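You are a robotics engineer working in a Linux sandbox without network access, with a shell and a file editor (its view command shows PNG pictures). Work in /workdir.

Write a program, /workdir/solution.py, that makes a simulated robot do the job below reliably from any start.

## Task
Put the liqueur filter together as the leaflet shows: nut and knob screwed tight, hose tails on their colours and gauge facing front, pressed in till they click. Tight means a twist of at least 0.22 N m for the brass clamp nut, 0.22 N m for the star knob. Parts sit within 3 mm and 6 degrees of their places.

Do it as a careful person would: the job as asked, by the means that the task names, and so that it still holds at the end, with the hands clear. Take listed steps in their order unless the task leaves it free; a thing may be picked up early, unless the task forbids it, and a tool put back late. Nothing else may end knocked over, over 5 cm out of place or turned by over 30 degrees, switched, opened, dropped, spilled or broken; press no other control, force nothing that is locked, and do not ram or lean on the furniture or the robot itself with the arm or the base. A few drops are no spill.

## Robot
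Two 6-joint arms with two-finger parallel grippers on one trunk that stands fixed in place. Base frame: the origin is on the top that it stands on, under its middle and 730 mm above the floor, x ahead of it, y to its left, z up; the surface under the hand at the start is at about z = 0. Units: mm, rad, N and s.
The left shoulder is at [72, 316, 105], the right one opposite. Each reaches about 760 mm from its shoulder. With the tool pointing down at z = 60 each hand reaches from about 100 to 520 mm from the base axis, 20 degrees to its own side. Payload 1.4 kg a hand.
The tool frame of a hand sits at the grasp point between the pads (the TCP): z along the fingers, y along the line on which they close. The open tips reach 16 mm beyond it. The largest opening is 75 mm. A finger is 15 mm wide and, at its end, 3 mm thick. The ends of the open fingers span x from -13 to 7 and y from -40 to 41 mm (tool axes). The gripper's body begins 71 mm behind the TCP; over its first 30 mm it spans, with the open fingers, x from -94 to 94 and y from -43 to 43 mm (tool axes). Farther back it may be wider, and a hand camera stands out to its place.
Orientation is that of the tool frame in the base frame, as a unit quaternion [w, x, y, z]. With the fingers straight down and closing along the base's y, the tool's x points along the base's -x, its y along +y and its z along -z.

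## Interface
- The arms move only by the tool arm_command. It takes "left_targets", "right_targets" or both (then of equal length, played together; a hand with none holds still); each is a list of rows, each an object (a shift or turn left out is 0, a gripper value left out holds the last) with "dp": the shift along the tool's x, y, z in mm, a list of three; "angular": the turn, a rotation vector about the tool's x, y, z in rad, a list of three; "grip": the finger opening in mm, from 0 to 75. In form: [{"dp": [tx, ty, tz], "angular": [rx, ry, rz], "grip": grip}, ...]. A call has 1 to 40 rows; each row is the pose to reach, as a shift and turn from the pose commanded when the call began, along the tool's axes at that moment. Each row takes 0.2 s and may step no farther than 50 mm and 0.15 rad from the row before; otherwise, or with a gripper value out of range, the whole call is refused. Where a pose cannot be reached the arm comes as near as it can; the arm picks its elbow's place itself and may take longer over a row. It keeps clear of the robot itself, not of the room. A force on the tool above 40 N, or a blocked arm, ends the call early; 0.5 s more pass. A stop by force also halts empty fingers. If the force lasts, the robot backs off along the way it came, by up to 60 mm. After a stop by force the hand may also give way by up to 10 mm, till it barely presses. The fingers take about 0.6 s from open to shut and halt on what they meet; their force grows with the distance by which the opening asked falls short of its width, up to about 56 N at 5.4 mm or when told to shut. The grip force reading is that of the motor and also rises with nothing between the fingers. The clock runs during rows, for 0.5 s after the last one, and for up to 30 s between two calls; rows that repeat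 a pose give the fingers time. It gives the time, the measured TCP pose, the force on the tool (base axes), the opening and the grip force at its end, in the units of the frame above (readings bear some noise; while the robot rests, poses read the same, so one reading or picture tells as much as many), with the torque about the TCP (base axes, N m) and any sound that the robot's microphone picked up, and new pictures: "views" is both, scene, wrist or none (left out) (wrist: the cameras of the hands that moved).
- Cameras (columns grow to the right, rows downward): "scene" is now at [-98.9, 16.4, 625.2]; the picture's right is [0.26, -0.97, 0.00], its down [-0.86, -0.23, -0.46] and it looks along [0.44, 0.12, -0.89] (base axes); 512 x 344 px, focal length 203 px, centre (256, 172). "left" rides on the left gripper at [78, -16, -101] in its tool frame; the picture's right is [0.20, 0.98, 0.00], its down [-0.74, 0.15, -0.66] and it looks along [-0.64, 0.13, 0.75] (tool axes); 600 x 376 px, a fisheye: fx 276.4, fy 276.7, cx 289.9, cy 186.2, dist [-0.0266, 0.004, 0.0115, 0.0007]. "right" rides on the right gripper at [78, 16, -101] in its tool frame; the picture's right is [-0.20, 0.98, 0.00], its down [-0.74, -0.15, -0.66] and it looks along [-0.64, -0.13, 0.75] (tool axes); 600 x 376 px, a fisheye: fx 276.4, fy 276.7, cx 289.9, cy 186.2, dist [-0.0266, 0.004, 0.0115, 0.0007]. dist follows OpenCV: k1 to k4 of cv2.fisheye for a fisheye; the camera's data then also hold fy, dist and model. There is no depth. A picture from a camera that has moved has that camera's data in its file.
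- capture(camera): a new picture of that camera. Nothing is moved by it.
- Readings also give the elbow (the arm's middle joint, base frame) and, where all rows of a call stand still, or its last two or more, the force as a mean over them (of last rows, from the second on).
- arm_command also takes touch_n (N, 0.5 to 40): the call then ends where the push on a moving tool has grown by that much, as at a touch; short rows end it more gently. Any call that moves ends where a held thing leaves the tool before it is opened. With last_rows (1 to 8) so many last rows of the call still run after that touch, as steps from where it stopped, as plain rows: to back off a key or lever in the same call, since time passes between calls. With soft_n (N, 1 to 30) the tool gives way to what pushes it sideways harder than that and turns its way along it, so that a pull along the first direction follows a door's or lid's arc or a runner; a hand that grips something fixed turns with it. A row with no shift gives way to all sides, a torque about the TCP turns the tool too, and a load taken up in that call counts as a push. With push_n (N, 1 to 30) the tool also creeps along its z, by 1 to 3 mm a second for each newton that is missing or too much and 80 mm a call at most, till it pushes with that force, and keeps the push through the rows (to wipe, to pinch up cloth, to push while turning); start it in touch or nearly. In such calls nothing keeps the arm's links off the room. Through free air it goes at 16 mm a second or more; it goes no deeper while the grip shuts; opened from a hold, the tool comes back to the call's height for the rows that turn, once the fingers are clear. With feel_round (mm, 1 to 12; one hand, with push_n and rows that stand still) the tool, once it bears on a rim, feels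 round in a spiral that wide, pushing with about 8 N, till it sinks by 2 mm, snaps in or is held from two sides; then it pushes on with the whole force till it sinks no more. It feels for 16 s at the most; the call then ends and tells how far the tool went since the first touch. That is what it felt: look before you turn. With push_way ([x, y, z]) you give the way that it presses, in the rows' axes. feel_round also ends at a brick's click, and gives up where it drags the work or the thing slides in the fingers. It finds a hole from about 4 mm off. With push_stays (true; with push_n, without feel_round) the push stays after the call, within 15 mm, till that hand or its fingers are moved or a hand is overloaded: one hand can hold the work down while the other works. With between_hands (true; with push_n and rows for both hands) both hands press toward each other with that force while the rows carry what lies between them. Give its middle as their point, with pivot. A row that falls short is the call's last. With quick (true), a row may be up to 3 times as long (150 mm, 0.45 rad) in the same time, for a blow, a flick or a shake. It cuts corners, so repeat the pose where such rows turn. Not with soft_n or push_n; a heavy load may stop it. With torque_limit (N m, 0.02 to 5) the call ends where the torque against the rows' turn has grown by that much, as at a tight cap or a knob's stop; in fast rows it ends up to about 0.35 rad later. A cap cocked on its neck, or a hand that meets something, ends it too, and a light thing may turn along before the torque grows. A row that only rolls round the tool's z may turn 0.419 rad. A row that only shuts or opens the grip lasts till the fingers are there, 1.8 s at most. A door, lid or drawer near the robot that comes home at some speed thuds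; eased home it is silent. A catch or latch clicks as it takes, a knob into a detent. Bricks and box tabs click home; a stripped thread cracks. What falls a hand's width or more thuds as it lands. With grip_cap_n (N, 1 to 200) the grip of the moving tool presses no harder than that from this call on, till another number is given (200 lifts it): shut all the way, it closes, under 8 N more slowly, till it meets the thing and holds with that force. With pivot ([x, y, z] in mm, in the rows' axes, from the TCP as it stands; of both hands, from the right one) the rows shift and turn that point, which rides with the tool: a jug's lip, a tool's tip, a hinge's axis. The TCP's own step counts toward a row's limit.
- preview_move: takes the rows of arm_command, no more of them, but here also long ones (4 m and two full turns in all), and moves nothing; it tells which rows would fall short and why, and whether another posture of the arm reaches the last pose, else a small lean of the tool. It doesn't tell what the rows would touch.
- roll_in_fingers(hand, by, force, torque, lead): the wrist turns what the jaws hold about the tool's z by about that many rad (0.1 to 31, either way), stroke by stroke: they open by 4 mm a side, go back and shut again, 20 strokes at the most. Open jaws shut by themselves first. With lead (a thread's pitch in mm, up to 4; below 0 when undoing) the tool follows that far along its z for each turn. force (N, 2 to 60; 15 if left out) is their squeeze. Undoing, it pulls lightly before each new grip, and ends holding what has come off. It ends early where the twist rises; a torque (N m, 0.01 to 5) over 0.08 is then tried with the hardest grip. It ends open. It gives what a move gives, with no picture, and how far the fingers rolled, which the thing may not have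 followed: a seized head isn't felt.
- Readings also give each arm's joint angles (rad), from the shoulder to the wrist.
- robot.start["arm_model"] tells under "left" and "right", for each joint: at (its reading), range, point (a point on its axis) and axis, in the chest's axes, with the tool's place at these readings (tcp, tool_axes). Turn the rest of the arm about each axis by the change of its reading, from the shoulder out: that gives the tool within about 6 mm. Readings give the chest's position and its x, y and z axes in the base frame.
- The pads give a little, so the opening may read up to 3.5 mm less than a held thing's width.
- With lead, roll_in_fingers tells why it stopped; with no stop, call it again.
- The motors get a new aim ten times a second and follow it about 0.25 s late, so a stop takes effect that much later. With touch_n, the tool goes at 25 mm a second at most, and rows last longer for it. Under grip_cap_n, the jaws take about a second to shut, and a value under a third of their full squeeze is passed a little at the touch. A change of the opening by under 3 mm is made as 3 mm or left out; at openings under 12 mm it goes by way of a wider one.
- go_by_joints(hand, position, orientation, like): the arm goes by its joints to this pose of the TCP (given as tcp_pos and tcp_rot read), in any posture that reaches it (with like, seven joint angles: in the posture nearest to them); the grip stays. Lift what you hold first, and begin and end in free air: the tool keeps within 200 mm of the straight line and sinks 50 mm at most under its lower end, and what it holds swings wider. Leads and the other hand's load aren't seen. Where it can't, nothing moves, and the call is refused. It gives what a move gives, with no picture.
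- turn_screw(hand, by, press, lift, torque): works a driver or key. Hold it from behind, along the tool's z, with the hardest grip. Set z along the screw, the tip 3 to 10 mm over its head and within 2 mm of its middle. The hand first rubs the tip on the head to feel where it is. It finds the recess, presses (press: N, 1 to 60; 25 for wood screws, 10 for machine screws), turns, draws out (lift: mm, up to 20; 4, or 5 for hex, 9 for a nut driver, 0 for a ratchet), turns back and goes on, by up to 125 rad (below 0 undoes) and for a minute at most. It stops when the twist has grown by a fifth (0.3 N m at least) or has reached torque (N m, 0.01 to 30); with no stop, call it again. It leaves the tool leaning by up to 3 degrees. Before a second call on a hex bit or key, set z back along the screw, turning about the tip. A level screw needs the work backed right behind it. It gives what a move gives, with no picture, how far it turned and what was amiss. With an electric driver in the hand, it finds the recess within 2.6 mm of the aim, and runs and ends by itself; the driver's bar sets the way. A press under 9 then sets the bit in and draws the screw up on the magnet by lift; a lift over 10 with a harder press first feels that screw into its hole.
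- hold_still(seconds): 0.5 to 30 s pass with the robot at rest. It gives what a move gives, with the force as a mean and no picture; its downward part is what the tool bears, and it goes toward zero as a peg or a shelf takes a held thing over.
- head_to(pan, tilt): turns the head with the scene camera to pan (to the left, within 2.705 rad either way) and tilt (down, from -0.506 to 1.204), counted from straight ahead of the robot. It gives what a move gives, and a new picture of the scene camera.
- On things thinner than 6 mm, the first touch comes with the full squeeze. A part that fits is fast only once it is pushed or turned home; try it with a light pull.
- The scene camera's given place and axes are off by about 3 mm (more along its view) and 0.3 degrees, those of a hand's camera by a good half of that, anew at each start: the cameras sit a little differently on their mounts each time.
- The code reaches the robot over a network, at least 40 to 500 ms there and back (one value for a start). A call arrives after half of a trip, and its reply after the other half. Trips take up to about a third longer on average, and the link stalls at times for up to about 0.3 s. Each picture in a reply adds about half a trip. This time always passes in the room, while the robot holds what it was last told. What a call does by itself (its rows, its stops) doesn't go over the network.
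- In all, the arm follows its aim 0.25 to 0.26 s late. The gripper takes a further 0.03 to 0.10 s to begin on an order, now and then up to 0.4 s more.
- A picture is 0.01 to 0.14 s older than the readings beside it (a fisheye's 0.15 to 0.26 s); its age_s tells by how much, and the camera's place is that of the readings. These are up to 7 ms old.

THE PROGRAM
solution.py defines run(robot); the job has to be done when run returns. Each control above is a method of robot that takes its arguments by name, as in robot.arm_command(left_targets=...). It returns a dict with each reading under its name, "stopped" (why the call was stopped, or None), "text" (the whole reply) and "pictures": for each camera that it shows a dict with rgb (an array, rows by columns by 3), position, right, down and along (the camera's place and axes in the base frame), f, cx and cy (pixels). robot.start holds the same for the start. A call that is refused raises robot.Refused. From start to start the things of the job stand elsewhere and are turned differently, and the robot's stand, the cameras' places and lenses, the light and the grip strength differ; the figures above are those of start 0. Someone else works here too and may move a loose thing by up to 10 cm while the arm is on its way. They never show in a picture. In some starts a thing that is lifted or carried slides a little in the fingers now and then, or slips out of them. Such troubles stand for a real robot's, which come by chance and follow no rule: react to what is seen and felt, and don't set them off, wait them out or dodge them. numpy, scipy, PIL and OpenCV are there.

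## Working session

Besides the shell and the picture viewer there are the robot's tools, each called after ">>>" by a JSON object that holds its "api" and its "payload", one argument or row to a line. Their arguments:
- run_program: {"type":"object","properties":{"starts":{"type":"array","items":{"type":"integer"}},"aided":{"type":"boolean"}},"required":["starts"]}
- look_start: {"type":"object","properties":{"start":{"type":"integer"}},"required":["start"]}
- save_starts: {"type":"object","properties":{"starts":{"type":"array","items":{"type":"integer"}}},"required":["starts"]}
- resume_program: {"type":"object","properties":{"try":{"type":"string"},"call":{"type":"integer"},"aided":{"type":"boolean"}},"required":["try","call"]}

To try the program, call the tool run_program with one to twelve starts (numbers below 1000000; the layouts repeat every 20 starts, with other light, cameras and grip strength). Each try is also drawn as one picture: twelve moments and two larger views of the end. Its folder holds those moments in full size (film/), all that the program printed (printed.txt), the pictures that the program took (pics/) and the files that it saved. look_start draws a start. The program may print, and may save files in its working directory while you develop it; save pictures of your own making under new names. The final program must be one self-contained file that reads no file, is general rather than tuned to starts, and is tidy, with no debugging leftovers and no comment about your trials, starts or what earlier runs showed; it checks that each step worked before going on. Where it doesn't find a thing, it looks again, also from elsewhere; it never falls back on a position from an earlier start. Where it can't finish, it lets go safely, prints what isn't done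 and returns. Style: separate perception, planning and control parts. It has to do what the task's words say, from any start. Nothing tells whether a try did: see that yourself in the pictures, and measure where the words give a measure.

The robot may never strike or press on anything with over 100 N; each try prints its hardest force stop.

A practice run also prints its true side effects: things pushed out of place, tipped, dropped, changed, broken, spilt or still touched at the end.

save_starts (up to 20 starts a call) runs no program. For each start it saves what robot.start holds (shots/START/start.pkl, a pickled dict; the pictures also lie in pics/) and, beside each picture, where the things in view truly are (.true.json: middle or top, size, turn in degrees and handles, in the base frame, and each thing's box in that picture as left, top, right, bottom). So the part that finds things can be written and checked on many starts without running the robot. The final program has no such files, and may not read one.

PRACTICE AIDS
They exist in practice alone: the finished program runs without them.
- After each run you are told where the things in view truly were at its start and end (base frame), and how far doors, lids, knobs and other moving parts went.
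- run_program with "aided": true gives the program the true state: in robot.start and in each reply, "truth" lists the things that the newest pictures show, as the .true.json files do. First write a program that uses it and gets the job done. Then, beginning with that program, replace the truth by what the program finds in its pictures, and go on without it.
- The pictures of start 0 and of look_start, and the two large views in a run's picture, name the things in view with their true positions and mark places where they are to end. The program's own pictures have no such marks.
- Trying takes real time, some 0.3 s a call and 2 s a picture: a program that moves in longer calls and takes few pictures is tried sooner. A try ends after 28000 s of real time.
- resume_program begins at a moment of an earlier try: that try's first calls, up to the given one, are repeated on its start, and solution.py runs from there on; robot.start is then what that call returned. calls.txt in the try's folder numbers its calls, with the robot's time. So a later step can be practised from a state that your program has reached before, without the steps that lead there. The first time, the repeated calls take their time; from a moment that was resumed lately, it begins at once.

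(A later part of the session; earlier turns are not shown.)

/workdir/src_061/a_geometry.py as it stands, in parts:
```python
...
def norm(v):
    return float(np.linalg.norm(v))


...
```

>>> {"api": "run_program", "payload": {
  "starts": [1020,1021,1022,1023,1024,1025]
}}

```text
start 1020: the program ran to its end; ended at 1654 s after 483 calls; force stops 0; side effects: none; picture: runs/061_start1020/film.png
truly, at the start (base frame, mm): filter base middle [303.0, 155.0, 81.0], turned -98.0 degrees; drain disc middle [362.0, 519.0, 13.0], turned 88.0 degrees; filter pad middle [287.0, 522.0, 18.0], turned 88.0 degrees; drain disc middle [358.0, 430.0, 13.0], turned 88.0 degrees; filter pad middle [284.0, 432.0, 18.0], turned 88.0 degrees; drain disc middle [355.0, 340.0, 13.0], turned 88.0 degrees; filter pad middle [280.0, 343.0, 18.0], turned 88.0 degrees; drain disc middle [56.0, 467.0, 5.0], turned -107.0 degrees; bowl seal middle [322.0, -73.0, 19.0], turned 94.0 degrees; filter bowl middle [395.0, -250.0, 60.0], turned -129.0 degrees; brass clamp nut middle [209.0, 435.0, 15.0], turned 88.0 degrees; star knob middle [205.0, 345.0, 21.0], turned 88.0 degrees; blue hose tail middle [207.0, -73.0, 33.0], turned -86.0 degrees; yellow hose tail middle [211.0, -143.0, 33.0], turned -86.0 degrees; pressure gauge middle [216.0, -212.0, 44.0], turned -86.0 degrees; disc board middle [284.0, 432.0, 11.0], turned -92.0 degrees
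truly, at the end (base frame, mm): filter base middle [302.0, 155.0, 81.0], turned -98.0 degrees; drain disc middle [302.0, 156.0, 71.0], turned 40.0 degrees; filter pad middle [303.0, 155.0, 92.0], turned 16.0 degrees; drain disc middle [302.0, 155.0, 85.0], turned 34.0 degrees; filter pad middle [302.0, 156.0, 64.0], turned 43.0 degrees; drain disc middle [303.0, 155.0, 57.0], turned 48.0 degrees; filter pad middle [302.0, 156.0, 78.0], turned 44.0 degrees; drain disc middle [303.0, 155.0, 99.0], turned 61.0 degrees; bowl seal middle [302.0, 155.0, 42.0], turned 112.0 degrees; filter bowl middle [302.0, 154.0, 97.0], turned -78.0 degrees; brass clamp nut middle [302.0, 155.0, 111.0], turned -18.0 degrees; star knob middle [302.0, 155.0, 163.0], turned 23.0 degrees; blue hose tail middle [289.0, 238.0, 53.0], turned -20.0 degrees; yellow hose tail middle [268.0, 80.0, 53.0], turned 175.0 degrees; pressure gauge middle [341.0, 231.0, 64.0], turned -97.0 degrees; disc board middle [284.0, 432.0, 11.0], turned -92.0 degrees
The filter is put together.

start 1021: the program ran to its end; ended at 1678 s after 498 calls; force stops 0; side effects: none; picture: runs/061_start1021/film.png
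truly, at the start (base frame, mm): filter base middle [295.0, 116.0, 81.0], turned 175.0 degrees; drain disc middle [372.0, 546.0, 13.0], turned 85.0 degrees; filter pad middle [297.0, 552.0, 18.0], turned 85.0 degrees; drain disc middle [364.0, 456.0, 13.0], turned 85.0 degrees; filter pad middle [289.0, 463.0, 18.0], turned 85.0 degrees; drain disc middle [352.0, 290.0, 5.0], turned 2.0 degrees; filter pad middle [281.0, 373.0, 18.0], turned 85.0 degrees; drain disc middle [28.0, 486.0, 5.0], turned -7.0 degrees; bowl seal middle [328.0, -78.0, 19.0], turned 92.0 degrees; filter bowl middle [397.0, -180.0, 60.0], turned -4.0 degrees; brass clamp nut middle [214.0, 469.0, 15.0], turned 85.0 degrees; star knob middle [206.0, 380.0, 21.0], turned 85.0 degrees; blue hose tail middle [212.0, -75.0, 33.0], turned -88.0 degrees; yellow hose tail middle [215.0, -145.0, 33.0], turned -88.0 degrees; pressure gauge middle [217.0, -215.0, 44.0], turned -88.0 degrees; disc board middle [289.0, 463.0, 11.0], turned -95.0 degrees
truly, at the end (base frame, mm): filter base middle [236.0, 93.0, 81.0], turned 177.0 degrees; drain disc middle [236.0, 93.0, 71.0], turned 5.0 degrees; filter pad middle [236.0, 92.0, 92.0], turned -14.0 degrees; drain disc middle [237.0, 93.0, 57.0], turned 6.0 degrees; filter pad middle [236.0, 94.0, 78.0], turned 7.0 degrees; drain disc middle [235.0, 92.0, 85.0], turned 137.0 degrees; drain disc middle [236.0, 92.0, 99.0], turned 166.0 degrees; bowl seal middle [237.0, 94.0, 42.0], turned 53.0 degrees; filter bowl middle [235.0, 93.0, 97.0], turned -8.0 degrees; brass clamp nut middle [236.0, 93.0, 111.0], turned -26.0 degrees; star knob middle [236.0, 93.0, 163.0], turned -31.0 degrees; blue hose tail middle [317.0, 113.0, 53.0], turned -32.0 degrees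; yellow hose tail middle [157.0, 122.0, 53.0], turned -62.0 degrees; pressure gauge middle [314.0, 61.0, 64.0], turned 177.0 degrees; disc board middle [289.0, 463.0, 11.0], turned -95.0 degrees; bowl board middle [300.0, -142.0, 10.0], turned -88.0 degrees
stack drain disc 1: the fingers missed the drain disc
The filter is put together.

start 1022: the program ran to its end; ended at 1527 s after 446 calls; force stops 0; side effects: none; picture: runs/061_start1022/film.png
truly, at the start (base frame, mm): filter base middle [307.0, -180.0, 81.0], turned -17.0 degrees; drain disc middle [363.0, 241.0, 13.0], turned 6.0 degrees; filter pad middle [288.0, 204.0, 18.0], turned 88.0 degrees; drain disc middle [360.0, 112.0, 13.0], turned 88.0 degrees; filter pad middle [285.0, 114.0, 18.0], turned 88.0 degrees; drain disc middle [358.0, 22.0, 13.0], turned 88.0 degrees; filter pad middle [283.0, 24.0, 18.0], turned 88.0 degrees; drain disc middle [37.0, 121.0, 5.0], turned -44.0 degrees; bowl seal middle [335.0, -371.0, 19.0], turned 87.0 degrees; filter bowl middle [404.0, -522.0, 60.0], turned 90.0 degrees; brass clamp nut middle [210.0, 116.0, 15.0], turned 88.0 degrees; star knob middle [208.0, 26.0, 21.0], turned 88.0 degrees; blue hose tail middle [221.0, -359.0, 33.0], turned -93.0 degrees; yellow hose tail middle [218.0, -429.0, 33.0], turned -93.0 degrees; pressure gauge middle [214.0, -499.0, 44.0], turned -93.0 degrees; lemon print tea towel middle [530.0, 253.0, 18.0], its own corners [[622.0, 272.0, 1.0], [492.0, 364.0, 1.0], [471.0, 112.0, 1.0], [669.0, 241.0, 1.0]], 31% lying open
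truly, at the end (base frame, mm): filter base middle [307.0, -180.0, 81.0], turned -17.0 degrees; drain disc middle [307.0, -180.0, 85.0], turned -43.0 degrees; drain disc middle [306.0, -180.0, 99.0], turned -108.0 degrees; bowl seal middle [307.0, -181.0, 42.0], turned 141.0 degrees; filter bowl middle [307.0, -181.0, 97.0], turned 118.0 degrees; brass clamp nut middle [307.0, -180.0, 111.0], turned 37.0 degrees; star knob middle [307.0, -180.0, 163.0], turned 62.0 degrees; blue hose tail middle [224.0, -181.0, 53.0], turned 145.0 degrees; yellow hose tail middle [377.0, -227.0, 53.0], turned 10.0 degrees; pressure gauge middle [239.0, -130.0, 64.0], turned -17.0 degrees; bowl board middle [303.0, -433.0, 10.0], turned -93.0 degrees; folded blue t-shirt middle [284.0, 678.0, 52.0], turned -90.0 degrees; folded blue t-shirt middle [285.0, 673.0, 31.0], turned -89.0 degrees; folded blue t-shirt middle [283.0, 680.0, 10.0], turned -91.0 degrees; terracotta tile middle [90.0, 688.0, 5.0], turned -90.0 degrees; disc board middle [286.0, 114.0, 11.0], turned -92.0 degrees
The filter is put together.

start 1023: the program ran to its end; ended at 1655 s after 482 calls; force stops 0; side effects: none; picture: runs/061_start1023/film.png
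truly, at the start (base frame, mm): filter base middle [292.0, 146.0, 81.0], turned 26.0 degrees; drain disc middle [367.0, 547.0, 13.0], turned 88.0 degrees; filter pad middle [292.0, 549.0, 18.0], turned 88.0 degrees; drain disc middle [364.0, 457.0, 13.0], turned 88.0 degrees; filter pad middle [289.0, 459.0, 18.0], turned 88.0 degrees; drain disc middle [362.0, 367.0, 13.0], turned 88.0 degrees; filter pad middle [287.0, 369.0, 18.0], turned 88.0 degrees; drain disc middle [21.0, 518.0, 5.0], turned 153.0 degrees; bowl seal middle [318.0, -55.0, 19.0], turned 95.0 degrees; filter bowl middle [414.0, -189.0, 60.0], turned 26.0 degrees; brass clamp nut middle [214.0, 461.0, 15.0], turned 88.0 degrees; star knob middle [196.0, 349.0, 21.0], turned 5.0 degrees; blue hose tail middle [192.0, -12.0, 20.0], turned -155.0 degrees; yellow hose tail middle [210.0, -128.0, 33.0], turned -85.0 degrees; pressure gauge middle [216.0, -197.0, 44.0], turned -85.0 degrees; disc board middle [289.0, 459.0, 11.0], turned -92.0 degrees
truly, at the end (base frame, mm): filter base middle [292.0, 146.0, 81.0], turned 26.0 degrees; drain disc middle [292.0, 146.0, 85.0], turned 25.0 degrees; filter pad middle [292.0, 147.0, 92.0], turned 6.0 degrees; drain disc middle [292.0, 145.0, 71.0], turned 29.0 degrees; filter pad middle [293.0, 146.0, 78.0], turned 30.0 degrees; drain disc middle [293.0, 146.0, 57.0], turned 34.0 degrees; filter pad middle [292.0, 145.0, 64.0], turned 32.0 degrees; drain disc middle [293.0, 147.0, 99.0], turned -33.0 degrees; bowl seal middle [293.0, 146.0, 42.0], turned 65.0 degrees; filter bowl middle [293.0, 146.0, 97.0], turned 35.0 degrees; brass clamp nut middle [292.0, 146.0, 111.0], turned -30.0 degrees; star knob middle [292.0, 146.0, 163.0], turned -108.0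 degrees; blue hose tail middle [231.0, 89.0, 53.0], turned -19.0 degrees; yellow hose tail middle [374.0, 158.0, 54.0], turned -92.0 degrees; pressure gauge middle [208.0, 136.0, 64.0], turned 26.0 degrees; disc board middle [289.0, 459.0, 11.0], turned -92.0 degrees
The filter is put together.

start 1024: the program ran to its end; ended at 1814 s after 545 calls; force stops 0; side effects: none; picture: runs/061_start1024/film.png
truly, at the start (base frame, mm): filter base middle [358.0, 9.0, 81.0], turned -172.0 degrees; drain disc middle [409.0, 407.0, 13.0], turned 90.0 degrees; filter pad middle [325.0, 381.0, 18.0], turned 91.0 degrees; drain disc middle [402.0, 292.0, 13.0], turned 91.0 degrees; filter pad middle [327.0, 291.0, 18.0], turned 91.0 degrees; drain disc middle [404.0, 202.0, 13.0], turned 91.0 degrees; filter pad middle [329.0, 201.0, 18.0], turned 91.0 degrees; drain disc middle [224.0, 403.0, 13.0], turned 9.0 degrees; bowl seal middle [383.0, -218.0, 19.0], turned 90.0 degrees; filter bowl middle [370.0, -423.0, 59.0], turned 177.0 degrees; brass clamp nut middle [252.0, 289.0, 15.0], turned 91.0 degrees; star knob middle [246.0, 168.0, 21.0], turned -154.0 degrees; blue hose tail middle [284.0, -115.0, 12.0], turned -121.0 degrees; yellow hose tail middle [241.0, -289.0, 20.0], turned 0.0 degrees; pressure gauge middle [268.0, -351.0, 44.0], turned -90.0 degrees; disc board middle [327.0, 291.0, 11.0], turned -89.0 degrees
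truly, at the end (base frame, mm): filter base middle [206.0, 25.0, 81.0], turned -170.0 degrees; drain disc middle [206.0, 26.0, 85.0], turned 0.0 degrees; filter pad middle [206.0, 26.0, 64.0], turned 9.0 degrees; drain disc middle [206.0, 26.0, 71.0], turned 26.0 degrees; filter pad middle [206.0, 26.0, 78.0], turned 24.0 degrees; drain disc middle [206.0, 26.0, 57.0], turned 43.0 degrees; filter pad middle [206.0, 26.0, 92.0], turned 40.0 degrees; drain disc middle [206.0, 25.0, 99.0], turned -119.0 degrees; bowl seal middle [205.0, 26.0, 42.0], turned 97.0 degrees; filter bowl middle [206.0, 26.0, 97.0], turned -46.0 degrees; brass clamp nut middle [206.0, 25.0, 111.0], turned -12.0 degrees; star knob middle [206.0, 25.0, 163.0], turned -167.0 degrees; blue hose tail middle [280.0, 64.0, 53.0], turned -116.0 degrees; yellow hose tail middle [122.0, 34.0, 53.0], turned -178.0 degrees; pressure gauge middle [289.0, 12.0, 64.0], turned -170.0 degrees; bowl board middle [356.0, -280.0, 10.0], turned -90.0 degrees
press in the yellow tail: the yellow tail did not enter its port
The filter is put together.

start 1025: the program ran to its end; ended at 1789 s after 513 calls; force stops 0; side effects: none; picture: runs/061_start1025/film.png
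truly, at the start (base frame, mm): filter base middle [407.0, -4.0, 81.0], turned 78.0 degrees; drain disc middle [401.0, 379.0, 13.0], turned 90.0 degrees; filter pad middle [326.0, 379.0, 18.0], turned 90.0 degrees; drain disc middle [401.0, 289.0, 13.0], turned 90.0 degrees; filter pad middle [326.0, 289.0, 18.0], turned 90.0 degrees; drain disc middle [412.0, 208.0, 13.0], turned -55.0 degrees; filter pad middle [326.0, 199.0, 18.0], turned 90.0 degrees; drain disc middle [213.0, 402.0, 12.0], turned -79.0 degrees; bowl seal middle [392.0, -238.0, 19.0], turned 86.0 degrees; filter bowl middle [446.0, -406.0, 60.0], turned -98.0 degrees; brass clamp nut middle [251.0, 289.0, 15.0], turned 90.0 degrees; star knob middle [244.0, 167.0, 21.0], turned 161.0 degrees; blue hose tail middle [274.0, -173.0, 20.0], turned 33.0 degrees; yellow hose tail middle [272.0, -292.0, 33.0], turned -94.0 degrees; pressure gauge middle [219.0, -306.0, 17.0], turned 22.0 degrees; bowl board middle [357.0, -298.0, 10.0], turned -94.0 degrees
truly, at the end (base frame, mm): filter base middle [161.0, -28.0, 81.0], turned 61.0 degrees; drain disc middle [161.0, -27.0, 71.0], turned -1.0 degrees; filter pad middle [162.0, -28.0, 64.0], turned -6.0 degrees; drain disc middle [161.0, -28.0, 85.0], turned 16.0 degrees; filter pad middle [162.0, -29.0, 78.0], turned 15.0 degrees; drain disc middle [161.0, -29.0, 57.0], turned -115.0 degrees; filter pad middle [162.0, -28.0, 92.0], turned 54.0 degrees; drain disc middle [161.0, -28.0, 99.0], turned -23.0 degrees; bowl seal middle [161.0, -27.0, 42.0], turned 146.0 degrees; filter bowl middle [162.0, -28.0, 97.0], turned -7.0 degrees; brass clamp nut middle [161.0, -28.0, 111.0], turned -13.0 degrees; star knob middle [161.0, -28.0, 163.0],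 turned 125.0 degrees; blue hose tail middle [142.0, -109.0, 53.0], turned 46.0 degrees; yellow hose tail middle [221.0, 29.0, 53.0], turned -34.0 degrees; pressure gauge middle [98.0, -84.0, 64.0], turned 60.0 degrees; bowl board middle [357.0, -298.0, 10.0], turned -94.0 degrees
start the star knob: the star knob has moved
press in the blue tail: the blue tail has moved
The filter is put together.
```

```bash
cd /workdir && ls runs/061_start1022/film | tail -4; ls runs/061_start1022/pics | wc -l; cat > check.py <<'EOF'
"""distance of the fittings from their ports, from the true end positions"""
import numpy as np,sys
P={'blue':(-80,-24),'yellow':(80,-24),'gauge':(-80,28)}
def chk(n,b,yaw,*f):
    a=np.radians(yaw); R=np.array([[np.cos(a),-np.sin(a)],[np.sin(a),np.cos(a)]])
    print(n,' '.join('%s %.1f'%(k,np.linalg.norm(np.array(b)+R@p-q)) for (k,p),q in zip(P.items(),f)))
EOF
python3 -c "
from check import *
chk(1020,(302,155),-98,(289,238),(268,80),(341,231))
chk(1021,(236,93),177,(317,113),(157,122),(314,61))
chk(1022,(307,-180),-17,(224,-181),(377,-227),(239,-130))
chk(1023,(292,146),26,(231,89),(374,158),(208,136))
chk(1024,(206,25),-170,(280,64),(122,34),(289,12))
chk(1025,(161,-28),61,(142,-109),(221,29),(98,-84))"
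```

```text
08_939s.png
09_1100s.png
10_1323s.png
11_1527s.png
314
1020 blue 0.6 yellow 1.3 gauge 0.7
1021 blue 0.3 yellow 0.9 gauge 0.5
1022 blue 1.5 yellow 0.8 gauge 0.4
1023 blue 0.5 yellow 1.6 gauge 0.2
1024 blue 1.6 yellow 1.3 gauge 0.9
1025 blue 1.3 yellow 1.4 gauge 0.5
```

View /workdir/runs/061_start1022/film.png

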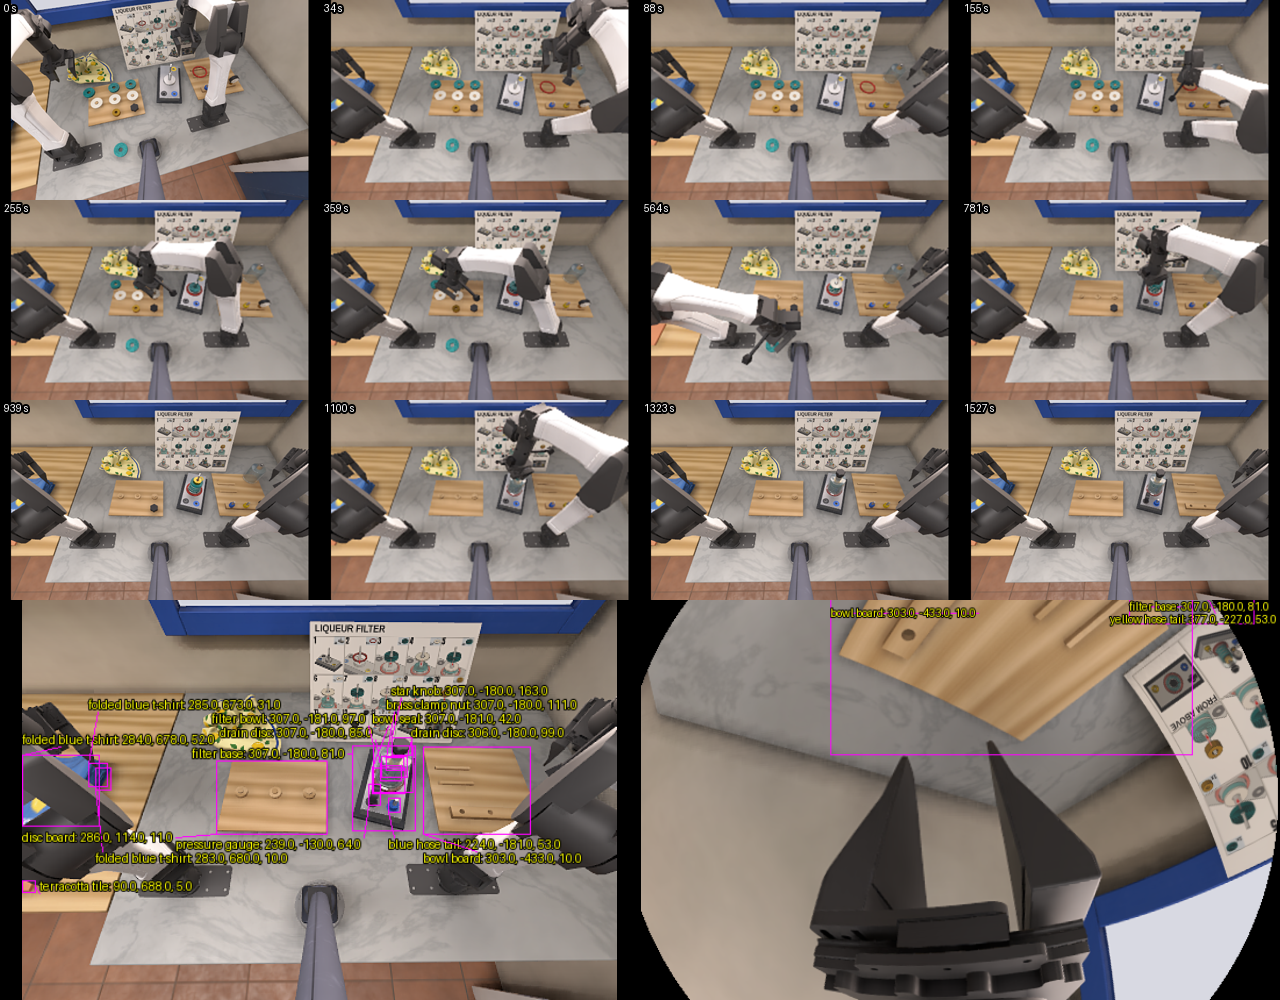

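>>> {"api": "run_program", "payload": {
  "starts": [1026,1027,1028,1029,1030,1031]
}}

```text
start 1026: the program ran to its end; ended at 1724 s after 514 calls; force stops 0; side effects: none; picture: runs/062_start1026/film.png
truly, at the start (base frame, mm): filter base middle [304.0, 140.0, 81.0], turned -164.0 degrees; drain disc middle [351.0, 529.0, 13.0], turned 90.0 degrees; filter pad middle [276.0, 529.0, 18.0], turned 90.0 degrees; drain disc middle [351.0, 439.0, 13.0], turned 90.0 degrees; filter pad middle [276.0, 439.0, 18.0], turned 90.0 degrees; drain disc middle [379.0, 329.0, 13.0], turned -138.0 degrees; filter pad middle [276.0, 349.0, 18.0], turned 90.0 degrees; drain disc middle [-1.0, 478.0, 5.0], turned -41.0 degrees; bowl seal middle [333.0, -69.0, 19.0], turned 90.0 degrees; filter bowl middle [387.0, -249.0, 60.0], turned -129.0 degrees; brass clamp nut middle [201.0, 428.0, 15.0], turned 45.0 degrees; star knob middle [201.0, 349.0, 21.0], turned 90.0 degrees; blue hose tail middle [201.0, -11.0, 20.0], turned 170.0 degrees; yellow hose tail middle [218.0, -131.0, 33.0], turned -90.0 degrees; pressure gauge middle [218.0, -201.0, 44.0], turned -90.0 degrees; disc board middle [276.0, 439.0, 11.0], turned -90.0 degrees
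truly, at the end (base frame, mm): filter base middle [304.0, 140.0, 81.0], turned -164.0 degrees; drain disc middle [304.0, 141.0, 85.0], turned 32.0 degrees; filter pad middle [304.0, 139.0, 92.0], turned 12.0 degrees; drain disc middle [304.0, 140.0, 57.0], turned 42.0 degrees; filter pad middle [304.0, 140.0, 78.0], turned 37.0 degrees; drain disc middle [305.0, 140.0, 71.0], turned -169.0 degrees; filter pad middle [304.0, 139.0, 64.0], turned 39.0 degrees; drain disc middle [305.0, 140.0, 99.0], turned 135.0 degrees; bowl seal middle [304.0, 140.0, 42.0], turned 117.0 degrees; filter bowl middle [304.0, 140.0, 97.0], turned -97.0 degrees; brass clamp nut middle [304.0, 140.0, 111.0], turned -70.0 degrees; star knob middle [304.0, 140.0, 163.0], turned -10.0 degrees; blue hose tail middle [374.0, 184.0, 54.0], turned 144.0 degrees; yellow hose tail middle [221.0, 142.0, 53.0], turned 121.0 degrees; pressure gauge middle [389.0, 136.0, 64.0], turned -164.0 degrees; disc board middle [276.0, 439.0, 11.0], turned -90.0 degrees
The filter is put together.

start 1027: the program ran to its end; ended at 1943 s after 543 calls; force stops 0; side effects: none; picture: runs/062_start1027/film.png
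truly, at the start (base frame, mm): filter base middle [354.0, -78.0, 81.0], turned -91.0 degrees; drain disc middle [404.0, 320.0, 13.0], turned 87.0 degrees; filter pad middle [326.0, 279.0, 18.0], turned 90.0 degrees; drain disc middle [401.0, 189.0, 13.0], turned 90.0 degrees; filter pad middle [326.0, 189.0, 18.0], turned 90.0 degrees; drain disc middle [401.0, 99.0, 13.0], turned 90.0 degrees; filter pad middle [326.0, 99.0, 18.0], turned 90.0 degrees; drain disc middle [83.0, 155.0, 5.0], turned 173.0 degrees; bowl seal middle [385.0, -334.0, 19.0], turned 85.0 degrees; filter bowl middle [462.0, -463.0, 60.0], turned -1.0 degrees; brass clamp nut middle [256.0, 161.0, 15.0], turned -136.0 degrees; star knob middle [251.0, 99.0, 21.0], turned 90.0 degrees; blue hose tail middle [261.0, -241.0, 12.0], turned 127.0 degrees; yellow hose tail middle [264.0, -386.0, 33.0], turned -95.0 degrees; pressure gauge middle [204.0, -430.0, 20.0], turned -5.0 degrees; bowl board middle [349.0, -393.0, 10.0], turned -95.0 degrees
truly, at the end (base frame, mm): filter base middle [286.0, -89.0, 81.0], turned -92.0 degrees; drain disc middle [285.0, -89.0, 85.0], turned 22.0 degrees; filter pad middle [286.0, -90.0, 78.0], turned 25.0 degrees; drain disc middle [286.0, -89.0, 71.0], turned 46.0 degrees; filter pad middle [286.0, -89.0, 92.0], turned 63.0 degrees; drain disc middle [287.0, -90.0, 57.0], turned 87.0 degrees; filter pad middle [286.0, -89.0, 64.0], turned 66.0 degrees; drain disc middle [287.0, -90.0, 99.0], turned -88.0 degrees; bowl seal middle [285.0, -89.0, 42.0], turned 141.0 degrees; filter bowl middle [285.0, -89.0, 97.0], turned 87.0 degrees; brass clamp nut middle [286.0, -89.0, 111.0], turned -177.0 degrees; star knob middle [286.0, -89.0, 163.0], turned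 91.0 degrees; blue hose tail middle [266.0, -8.0, 53.0], turned 118.0 degrees; yellow hose tail middle [258.0, -168.0, 53.0], turned -158.0 degrees; pressure gauge middle [318.0, -11.0, 64.0], turned -93.0 degrees; bowl board middle [349.0, -393.0, 10.0], turned -95.0 degrees
press in the gauge: the gauge has moved
press in the gauge: no hand can take the gauge
The filter is put together.

start 1028: the program ran to its end; ended at 1689 s after 481 calls; force stops 0; side effects: none; picture: runs/062_start1028/film.png
truly, at the start (base frame, mm): filter base middle [340.0, -209.0, 81.0], turned 3.0 degrees; drain disc middle [405.0, 234.0, 13.0], turned -83.0 degrees; filter pad middle [322.0, 201.0, 18.0], turned 89.0 degrees; drain disc middle [403.0, 113.0, 13.0], turned -66.0 degrees; filter pad middle [319.0, 111.0, 18.0], turned 89.0 degrees; drain disc middle [392.0, 19.0, 13.0], turned 89.0 degrees; filter pad middle [317.0, 21.0, 18.0], turned 89.0 degrees; drain disc middle [86.0, 149.0, 5.0], turned 27.0 degrees; bowl seal middle [368.0, -418.0, 19.0], turned 89.0 degrees; filter bowl middle [437.0, -527.0, 60.0], turned -176.0 degrees; brass clamp nut middle [244.0, 112.0, 15.0], turned 89.0 degrees; star knob middle [224.0, 8.0, 21.0], turned -33.0 degrees; blue hose tail middle [250.0, -345.0, 13.0], turned 19.0 degrees; yellow hose tail middle [252.0, -479.0, 33.0], turned -91.0 degrees; pressure gauge middle [251.0, -549.0, 44.0], turned -91.0 degrees; bowl board middle [337.0, -480.0, 10.0], turned -91.0 degrees
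truly, at the end (base frame, mm): filter base middle [293.0, -144.0, 81.0], turned 1.0 degrees; drain disc middle [292.0, -144.0, 85.0], turned -131.0 degrees; drain disc middle [294.0, -144.0, 71.0], turned -84.0 degrees; filter pad middle [293.0, -144.0, 78.0], turned 40.0 degrees; drain disc middle [294.0, -144.0, 57.0], turned 74.0 degrees; filter pad middle [294.0, -144.0, 64.0], turned 56.0 degrees; drain disc middle [294.0, -144.0, 99.0], turned -26.0 degrees; bowl seal middle [293.0, -144.0, 42.0], turned 155.0 degrees; filter bowl middle [294.0, -144.0, 97.0], turned -54.0 degrees; brass clamp nut middle [293.0, -144.0, 111.0], turned 34.0 degrees; star knob middle [293.0, -144.0, 163.0], turned -27.0 degrees; blue hose tail middle [215.0, -170.0, 54.0], turned 73.0 degrees; yellow hose tail middle [373.0, -167.0, 53.0], turned 0.0 degrees; pressure gauge middle [213.0, -118.0, 64.0], turned 1.0 degrees; bowl board middle [338.0, -480.0, 10.0], turned -91.0 degrees; folded blue t-shirt middle [334.0, 628.0, 52.0], turned -90.0 degrees
The filter is put together.

start 1029: the program ran to its end; ended at 1667 s after 440 calls; force stops 0; side effects: none; picture: runs/062_start1029/film.png
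truly, at the start (base frame, mm): filter base middle [351.0, -2.0, 81.0], turned -88.0 degrees; drain disc middle [412.0, 420.0, 13.0], turned -80.0 degrees; filter pad middle [313.0, 381.0, 18.0], turned 90.0 degrees; drain disc middle [406.0, 334.0, 13.0], turned 68.0 degrees; filter pad middle [313.0, 291.0, 18.0], turned 90.0 degrees; drain disc middle [389.0, 201.0, 13.0], turned 90.0 degrees; filter pad middle [314.0, 201.0, 18.0], turned 90.0 degrees; drain disc middle [112.0, 418.0, 5.0], turned -10.0 degrees; bowl seal middle [383.0, -219.0, 19.0], turned 90.0 degrees; filter bowl middle [454.0, -325.0, 60.0], turned 15.0 degrees; brass clamp nut middle [223.0, 269.0, 15.0], turned 76.0 degrees; star knob middle [239.0, 201.0, 21.0], turned 90.0 degrees; blue hose tail middle [268.0, -211.0, 33.0], turned -90.0 degrees; yellow hose tail middle [239.0, -297.0, 20.0], turned 92.0 degrees; pressure gauge middle [268.0, -351.0, 44.0], turned -90.0 degrees; bowl board middle [353.0, -281.0, 10.0], turned -90.0 degrees
truly, at the end (base frame, mm): filter base middle [152.0, -8.0, 81.0], turned -89.0 degrees; drain disc middle [151.0, -9.0, 71.0], turned -171.0 degrees; filter pad middle [151.0, -8.0, 78.0], turned -2.0 degrees; drain disc middle [151.0, -8.0, 85.0], turned -10.0 degrees; filter pad middle [151.0, -8.0, 64.0], turned 15.0 degrees; drain disc middle [151.0, -8.0, 57.0], turned 35.0 degrees; filter pad middle [151.0, -8.0, 92.0], turned 30.0 degrees; drain disc middle [151.0, -8.0, 99.0], turned 32.0 degrees; bowl seal middle [151.0, -7.0, 42.0], turned 88.0 degrees; filter bowl middle [152.0, -8.0, 97.0], turned 97.0 degrees; brass clamp nut middle [152.0, -8.0, 111.0], turned -46.0 degrees; star knob middle [152.0, -8.0, 163.0], turned 35.0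 degrees; blue hose tail middle [126.0, 72.0, 53.0], turned -29.0 degrees; yellow hose tail middle [130.0, -89.0, 53.0], turned -60.0 degrees; pressure gauge middle [178.0, 73.0, 64.0], turned -89.0 degrees; bowl board middle [354.0, -281.0, 10.0], turned -90.0 degrees
The filter is put together.

start 1030: the program ran to its end; ended at 1569 s after 465 calls; force stops 0; side effects: none; picture: runs/062_start1030/film.png
truly, at the start (base frame, mm): filter base middle [358.0, -4.0, 81.0], turned -10.0 degrees; drain disc middle [408.0, 381.0, 13.0], turned 86.0 degrees; filter pad middle [334.0, 387.0, 18.0], turned 86.0 degrees; drain disc middle [402.0, 291.0, 13.0], turned 86.0 degrees; filter pad middle [327.0, 297.0, 18.0], turned 86.0 degrees; drain disc middle [395.0, 202.0, 13.0], turned 86.0 degrees; filter pad middle [321.0, 207.0, 18.0], turned 86.0 degrees; drain disc middle [203.0, 421.0, 9.0], turned 55.0 degrees; bowl seal middle [372.0, -188.0, 19.0], turned 89.0 degrees; filter bowl middle [473.0, -295.0, 60.0], turned 94.0 degrees; brass clamp nut middle [252.0, 302.0, 15.0], turned 86.0 degrees; star knob middle [240.0, 188.0, 21.0], turned -158.0 degrees; blue hose tail middle [257.0, -179.0, 33.0], turned -91.0 degrees; yellow hose tail middle [256.0, -249.0, 33.0], turned -91.0 degrees; pressure gauge middle [255.0, -319.0, 44.0], turned -91.0 degrees; disc board middle [327.0, 297.0, 11.0], turned -94.0 degrees
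truly, at the end (base frame, mm): filter base middle [205.0, 48.0, 81.0], turned -13.0 degrees; drain disc middle [206.0, 49.0, 85.0], turned -6.0 degrees; filter pad middle [206.0, 48.0, 78.0], turned 8.0 degrees; drain disc middle [205.0, 48.0, 71.0], turned 26.0 degrees; filter pad middle [205.0, 48.0, 64.0], turned 26.0 degrees; drain disc middle [205.0, 49.0, 57.0], turned 42.0 degrees; filter pad middle [205.0, 49.0, 92.0], turned 42.0 degrees; drain disc middle [205.0, 48.0, 99.0], turned 19.0 degrees; bowl seal middle [204.0, 49.0, 42.0], turned 88.0 degrees; filter bowl middle [206.0, 48.0, 97.0], turned 156.0 degrees; brass clamp nut middle [205.0, 48.0, 111.0], turned -16.0 degrees; star knob middle [205.0, 48.0, 163.0], turned 167.0 degrees; blue hose tail middle [122.0, 43.0, 53.0], turned 14.0 degrees; yellow hose tail middle [277.0, 7.0, 53.0], turned -163.0 degrees; pressure gauge middle [134.0, 93.0, 64.0], turned -13.0 degrees; bowl board middle [341.0, -250.0, 10.0], turned -91.0 degrees
The filter is put together.

start 1031: the program ran to its end; ended at 1612 s after 459 calls; force stops 0; side effects: none; picture: runs/062_start1031/film.png
truly, at the start (base frame, mm): filter base middle [340.0, -11.0, 81.0], turned 19.0 degrees; drain disc middle [417.0, 409.0, 12.0], turned -117.0 degrees; filter pad middle [327.0, 371.0, 18.0], turned 83.0 degrees; drain disc middle [389.0, 272.0, 13.0], turned 83.0 degrees; filter pad middle [315.0, 282.0, 18.0], turned 83.0 degrees; drain disc middle [378.0, 183.0, 13.0], turned 83.0 degrees; filter pad middle [304.0, 192.0, 18.0], turned 83.0 degrees; bowl seal middle [362.0, -233.0, 19.0], turned 87.0 degrees; filter bowl middle [372.0, -414.0, 60.0], turned -97.0 degrees; brass clamp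 nut middle [226.0, 290.0, 15.0], turned -15.0 degrees; star knob middle [229.0, 202.0, 21.0], turned 83.0 degrees; blue hose tail middle [248.0, -219.0, 33.0], turned -93.0 degrees; yellow hose tail middle [244.0, -288.0, 33.0], turned -93.0 degrees; pressure gauge middle [240.0, -358.0, 44.0], turned -93.0 degrees; bowl board middle [329.0, -293.0, 10.0], turned -93.0 degrees; disc board middle [315.0, 282.0, 11.0], turned -97.0 degrees
truly, at the end (base frame, mm): filter base middle [242.0, -46.0, 81.0], turned 13.0 degrees; drain disc middle [241.0, -47.0, 85.0], turned 96.0 degrees; filter pad middle [242.0, -46.0, 64.0], turned 5.0 degrees; drain disc middle [241.0, -46.0, 57.0], turned 7.0 degrees; filter pad middle [242.0, -47.0, 78.0], turned 13.0 degrees; drain disc middle [242.0, -46.0, 71.0], turned 35.0 degrees; filter pad middle [241.0, -47.0, 92.0], turned 48.0 degrees; drain disc middle [242.0, -47.0, 99.0], turned 2.0 degrees; bowl seal middle [242.0, -46.0, 42.0], turned 159.0 degrees; filter bowl middle [241.0, -47.0, 97.0], turned 6.0 degrees; brass clamp nut middle [242.0, -46.0, 111.0], turned -26.0 degrees; star knob middle [242.0, -46.0, 163.0], turned 101.0 degrees; blue hose tail middle [169.0, -87.0, 53.0], turned 23.0 degrees; yellow hose tail middle [325.0, -52.0, 53.0], turned -94.0 degrees; pressure gauge middle [158.0, -37.0, 64.0], turned 13.0 degrees; bowl board middle [329.0, -293.0, 10.0], turned -93.0 degrees
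The filter is put together.
```

```bash
cd /workdir; cmp solution.py solution_061.py && echo same; wc -l solution.py; cat check.py; ls | head -100
```

```text
same
2960 solution.py
"""distance of the fittings from their ports, from the true end positions"""
import numpy as np,sys
P={'blue':(-80,-24),'yellow':(80,-24),'gauge':(-80,28)}
def chk(n,b,yaw,*f):
    a=np.radians(yaw); R=np.array([[np.cos(a),-np.sin(a)],[np.sin(a),np.cos(a)]])
    print(n,' '.join('%s %.1f'%(k,np.linalg.norm(np.array(b)+R@p-q)) for (k,p),q in zip(P.items(),f)))
__pycache__
build.py
cal.pkl
check.py
cover.py
dev.py
devrun.py
ds.py
dscal.pkl
e1.py
e2.py
e3.py
e4.py
e5.py
e6.py
e7.py
exp_catch.py
exp_post.py
exp_self.py
fitdims.py
frozen
lg.sh
obs.pkl
pics
postdata.pkl
reg.py
runs
selfdata.pkl
selfdata2.pkl
shots
show.py
sim.py
simall.sh
solution.py
solution_052.py
solution_058.py
solution_059.py
solution_061.py
src
src_042
src_043
src_044
src_046
src_047
src_048
src_050
src_051
src_052
src_058
src_059
src_061
src_old
start0
stub.sh
sub.py
t1.py
t10.py
t100.py
t11.py
t12.py
t13.py
t14.py
t15.py
t16.py
t17.py
t18.py
t19.py
t2.py
t20.py
t21.py
t22.py
t23.py
t24.py
t25.py
t26.py
t27.py
t28.py
t29.py
t3.py
t30.py
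t31.py
t32.py
t33.py
t34.py
t35.py
t36.py
t37.py
t38.py
t39.py
t4.py
t40.py
t41.py
t42.py
t43.py
t44.py
t45.py
t46.py
t47.py
t5.py
t50.py
```

```bash
cd /workdir; python3 -c "
from check import chk
chk(1026,(304,140),-164,(374,184),(221,142),(389,136))
chk(1027,(286,-89),-92,(266,-8),(258,-168),(318,-11))
chk(1028,(293,-144),1,(215,-170),(373,-167),(213,-118))
chk(1029,(152,-8),-89,(126,72),(130,-89),(178,73))
chk(1030,(205,48),-13,(122,43),(277,7),(134,93))
chk(1031,(242,-46),13,(169,-87),(325,-52),(158,-37))
"
```

```text
1026 blue 1.2 yellow 1.1 gauge 0.9
1027 blue 1.2 yellow 1.2 gauge 1.6
1028 blue 1.7 yellow 0.6 gauge 0.8
1029 blue 0.7 yellow 0.8 gauge 0.8
1030 blue 0.5 yellow 0.7 gauge 0.7
1031 blue 0.6 yellow 0.7 gauge 0.4
```

>>> {"api": "run_program", "payload": {
  "starts": [1032,1033,1034,1035]
}}

```text
start 1032: the program ran to its end; ended at 1743 s after 474 calls; force stops 0; side effects: none; picture: runs/063_start1032/film.png
truly, at the start (base frame, mm): filter base middle [291.0, 104.0, 81.0], turned -77.0 degrees; drain disc middle [346.0, 524.0, 12.0], turned 87.0 degrees; filter pad middle [269.0, 472.0, 18.0], turned 91.0 degrees; drain disc middle [345.0, 383.0, 13.0], turned 91.0 degrees; filter pad middle [270.0, 382.0, 18.0], turned 91.0 degrees; drain disc middle [346.0, 293.0, 13.0], turned 91.0 degrees; filter pad middle [271.0, 292.0, 18.0], turned 91.0 degrees; drain disc middle [170.0, 509.0, 13.0], turned -26.0 degrees; bowl seal middle [343.0, -126.0, 19.0], turned 91.0 degrees; filter bowl middle [419.0, -291.0, 60.0], turned -117.0 degrees; brass clamp nut middle [195.0, 382.0, 15.0], turned 91.0 degrees; star knob middle [190.0, 277.0, 21.0], turned 20.0 degrees; blue hose tail middle [228.0, -120.0, 33.0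], turned -89.0 degrees; yellow hose tail middle [229.0, -190.0, 33.0], turned -89.0 degrees; pressure gauge middle [230.0, -260.0, 44.0], turned -89.0 degrees; bowl board middle [314.0, -189.0, 10.0], turned -89.0 degrees
truly, at the end (base frame, mm): filter base middle [291.0, 104.0, 81.0], turned -77.0 degrees; drain disc middle [292.0, 104.0, 99.0], turned -53.0 degrees; filter pad middle [291.0, 103.0, 92.0], turned 11.0 degrees; drain disc middle [290.0, 104.0, 71.0], turned 23.0 degrees; filter pad middle [290.0, 104.0, 78.0], turned 25.0 degrees; drain disc middle [291.0, 103.0, 57.0], turned 43.0 degrees; filter pad middle [291.0, 104.0, 64.0], turned 43.0 degrees; drain disc middle [290.0, 104.0, 85.0], turned -120.0 degrees; bowl seal middle [292.0, 104.0, 42.0], turned 99.0 degrees; filter bowl middle [290.0, 104.0, 97.0], turned 62.0 degrees; brass clamp nut middle [291.0, 104.0, 111.0], turned -30.0 degrees; star knob middle [291.0, 104.0, 163.0], turned -28.0 degrees; blue hose tail middle [250.0, 177.0, 53.0], turned 13.0 degrees; yellow hose tail middle [284.0, 21.0, 53.0], turned 179.0 degrees; pressure gauge middle [301.0, 188.0, 64.0], turned -77.0 degrees; disc board middle [270.0, 382.0, 11.0], turned -89.0 degrees
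press in the gauge: the gauge has moved
press in the gauge: the camera does not find the gauge
The filter is put together.

start 1033: the program ran to its end; ended at 1672 s after 495 calls; force stops 0; side effects: none; picture: runs/063_start1033/film.png
truly, at the start (base frame, mm): filter base middle [394.0, -189.0, 81.0], turned 95.0 degrees; drain disc middle [434.0, 204.0, 13.0], turned -97.0 degrees; filter pad middle [341.0, 202.0, 18.0], turned 89.0 degrees; drain disc middle [415.0, 111.0, 13.0], turned 89.0 degrees; filter pad middle [340.0, 112.0, 18.0], turned 89.0 degrees; drain disc middle [414.0, 21.0, 13.0], turned 89.0 degrees; filter pad middle [339.0, 22.0, 18.0], turned 89.0 degrees; drain disc middle [110.0, 131.0, 5.0], turned -129.0 degrees; bowl seal middle [356.0, -413.0, 19.0], turned 91.0 degrees; filter bowl middle [329.0, -588.0, 60.0], turned -119.0 degrees; brass clamp nut middle [265.0, 112.0, 15.0], turned 89.0 degrees; star knob middle [264.0, 22.0, 21.0], turned 89.0 degrees; blue hose tail middle [255.0, -351.0, 20.0], turned -64.0 degrees; yellow hose tail middle [243.0, -478.0, 33.0], turned -89.0 degrees; pressure gauge middle [244.0, -548.0, 44.0], turned -89.0 degrees; disc board middle [340.0, 112.0, 11.0], turned -91.0 degrees
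truly, at the end (base frame, mm): filter base middle [312.0, -171.0, 81.0], turned 103.0 degrees; drain disc middle [312.0, -171.0, 99.0], turned -135.0 degrees; filter pad middle [312.0, -172.0, 92.0], turned 121.0 degrees; drain disc middle [312.0, -172.0, 71.0], turned 70.0 degrees; filter pad middle [312.0, -171.0, 78.0], turned 47.0 degrees; drain disc middle [312.0, -171.0, 57.0], turned 73.0 degrees; filter pad middle [312.0, -171.0, 64.0], turned 53.0 degrees; drain disc middle [312.0, -171.0, 85.0], turned 150.0 degrees; bowl seal middle [311.0, -171.0, 42.0], turned 160.0 degrees; filter bowl middle [312.0, -171.0, 97.0], turned -39.0 degrees; brass clamp nut middle [312.0, -171.0, 111.0], turned 32.0 degrees; star knob middle [312.0, -171.0, 163.0], turned 78.0 degrees; blue hose tail middle [354.0, -243.0, 53.0], turned -61.0 degrees; yellow hose tail middle [316.0, -88.0, 53.0], turned 28.0 degrees; pressure gauge middle [303.0, -256.0, 64.0], turned 104.0 degrees; bowl board middle [327.0, -477.0, 10.0], turned -89.0 degrees
stack filter pad 3: the right arm was stopped on its way
press in the blue tail: the blue tail has moved
The filter is put together.

start 1034: the program ran to its end; ended at 1490 s after 434 calls; force stops 0; side effects: none; picture: runs/063_start1034/film.png
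truly, at the start (base frame, mm): filter base middle [360.0, -14.0, 81.0], turned -87.0 degrees; drain disc middle [436.0, 375.0, 13.0], turned 3.0 degrees; filter pad middle [337.0, 372.0, 18.0], turned 92.0 degrees; drain disc middle [415.0, 285.0, 13.0], turned 92.0 degrees; filter pad middle [341.0, 282.0, 18.0], turned 92.0 degrees; drain disc middle [429.0, 202.0, 13.0], turned 86.0 degrees; filter pad middle [344.0, 192.0, 18.0], turned 92.0 degrees; drain disc middle [241.0, 418.0, 12.0], turned -150.0 degrees; bowl seal middle [378.0, -223.0, 19.0], turned 89.0 degrees; filter bowl middle [440.0, -402.0, 60.0], turned -37.0 degrees; brass clamp nut middle [266.0, 279.0, 15.0], turned 92.0 degrees; star knob middle [274.0, 203.0, 21.0], turned 86.0 degrees; blue hose tail middle [263.0, -214.0, 33.0], turned -91.0 degrees; yellow hose tail middle [262.0, -284.0, 33.0], turned -91.0 degrees; pressure gauge middle [261.0, -354.0, 44.0], turned -91.0 degrees; disc board middle [341.0, 282.0, 11.0], turned -88.0 degrees
truly, at the end (base frame, mm): filter base middle [170.0, -13.0, 81.0], turned -89.0 degrees; drain disc middle [170.0, -13.0, 85.0], turned -98.0 degrees; filter pad middle [170.0, -13.0, 64.0], turned -9.0 degrees; drain disc middle [170.0, -14.0, 71.0], turned 15.0 degrees; filter pad middle [170.0, -13.0, 78.0], turned 15.0 degrees; drain disc middle [171.0, -13.0, 57.0], turned 28.0 degrees; filter pad middle [171.0, -14.0, 92.0], turned 35.0 degrees; drain disc middle [171.0, -14.0, 99.0], turned 34.0 degrees; bowl seal middle [171.0, -13.0, 42.0], turned 73.0 degrees; filter bowl middle [171.0, -14.0, 97.0], turned 84.0 degrees; brass clamp nut middle [170.0, -13.0, 111.0], turned -23.0 degrees; star knob middle [170.0, -13.0, 163.0],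 turned 32.0 degrees; blue hose tail middle [146.0, 67.0, 53.0], turned 45.0 degrees; yellow hose tail middle [147.0, -93.0, 53.0], turned -136.0 degrees; pressure gauge middle [197.0, 67.0, 64.0], turned -89.0 degrees; bowl board middle [347.0, -285.0, 10.0], turned -91.0 degrees
The filter is put together.

start 1035: the program ran to its end; ended at 1684 s after 459 calls; force stops 0; side effects: none; picture: runs/063_start1035/film.png
truly, at the start (base frame, mm): filter base middle [308.0, -175.0, 81.0], turned 176.0 degrees; drain disc middle [366.0, 228.0, 13.0], turned 52.0 degrees; filter pad middle [276.0, 229.0, 18.0], turned 90.0 degrees; drain disc middle [351.0, 139.0, 13.0], turned 90.0 degrees; filter pad middle [276.0, 139.0, 18.0], turned 90.0 degrees; drain disc middle [347.0, 17.0, 13.0], turned 179.0 degrees; filter pad middle [276.0, 49.0, 18.0], turned 90.0 degrees; drain disc middle [37.0, 114.0, 5.0], turned 57.0 degrees; bowl seal middle [329.0, -371.0, 19.0], turned 93.0 degrees; filter bowl middle [427.0, -505.0, 60.0], turned 27.0 degrees; brass clamp nut middle [201.0, 139.0, 15.0], turned 90.0 degrees; star knob middle [186.0, 66.0, 21.0], turned 73.0 degrees; blue hose tail middle [214.0, -370.0, 33.0], turned -87.0 degrees; yellow hose tail middle [218.0, -440.0, 33.0], turned -87.0 degrees; pressure gauge middle [221.0, -510.0, 44.0], turned -87.0 degrees; lemon print tea towel middle [530.0, 253.0, 18.0], its own corners [[622.0, 272.0, 1.0], [492.0, 364.0, 1.0], [471.0, 112.0, 1.0], [669.0, 241.0, 1.0]], 31% lying open
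truly, at the end (base frame, mm): filter base middle [272.0, -114.0, 81.0], turned 178.0 degrees; drain disc middle [271.0, -114.0, 99.0], turned 124.0 degrees; bowl seal middle [271.0, -114.0, 42.0], turned 166.0 degrees; filter bowl middle [272.0, -115.0, 97.0], turned 130.0 degrees; brass clamp nut middle [272.0, -114.0, 111.0], turned 47.0 degrees; star knob middle [272.0, -114.0, 163.0], turned 60.0 degrees; blue hose tail middle [353.0, -94.0, 53.0], turned 60.0 degrees; yellow hose tail middle [193.0, -88.0, 53.0], turned 60.0 degrees; bowl board middle [302.0, -436.0, 10.0], turned -87.0 degrees; folded blue t-shirt middle [284.0, 678.0, 52.0], turned -90.0 degrees; folded blue t-shirt middle [285.0, 673.0, 31.0], turned -89.0 degrees; folded blue t-shirt middle [283.0, 680.0, 10.0], turned -91.0 degrees; terracotta tile middle [90.0, 688.0, 5.0], turned -90.0 degrees; disc board middle [276.0, 139.0, 11.0], turned -90.0 degrees; lemon print tea towel middle [530.0, 253.0, 18.0], its own corners [[622.0, 272.0, 1.0], [492.0, 364.0, 1.0], [471.0, 112.0, 1.0], [669.0, 241.0, 1.0]], 31% lying open
The filter is put together.
```

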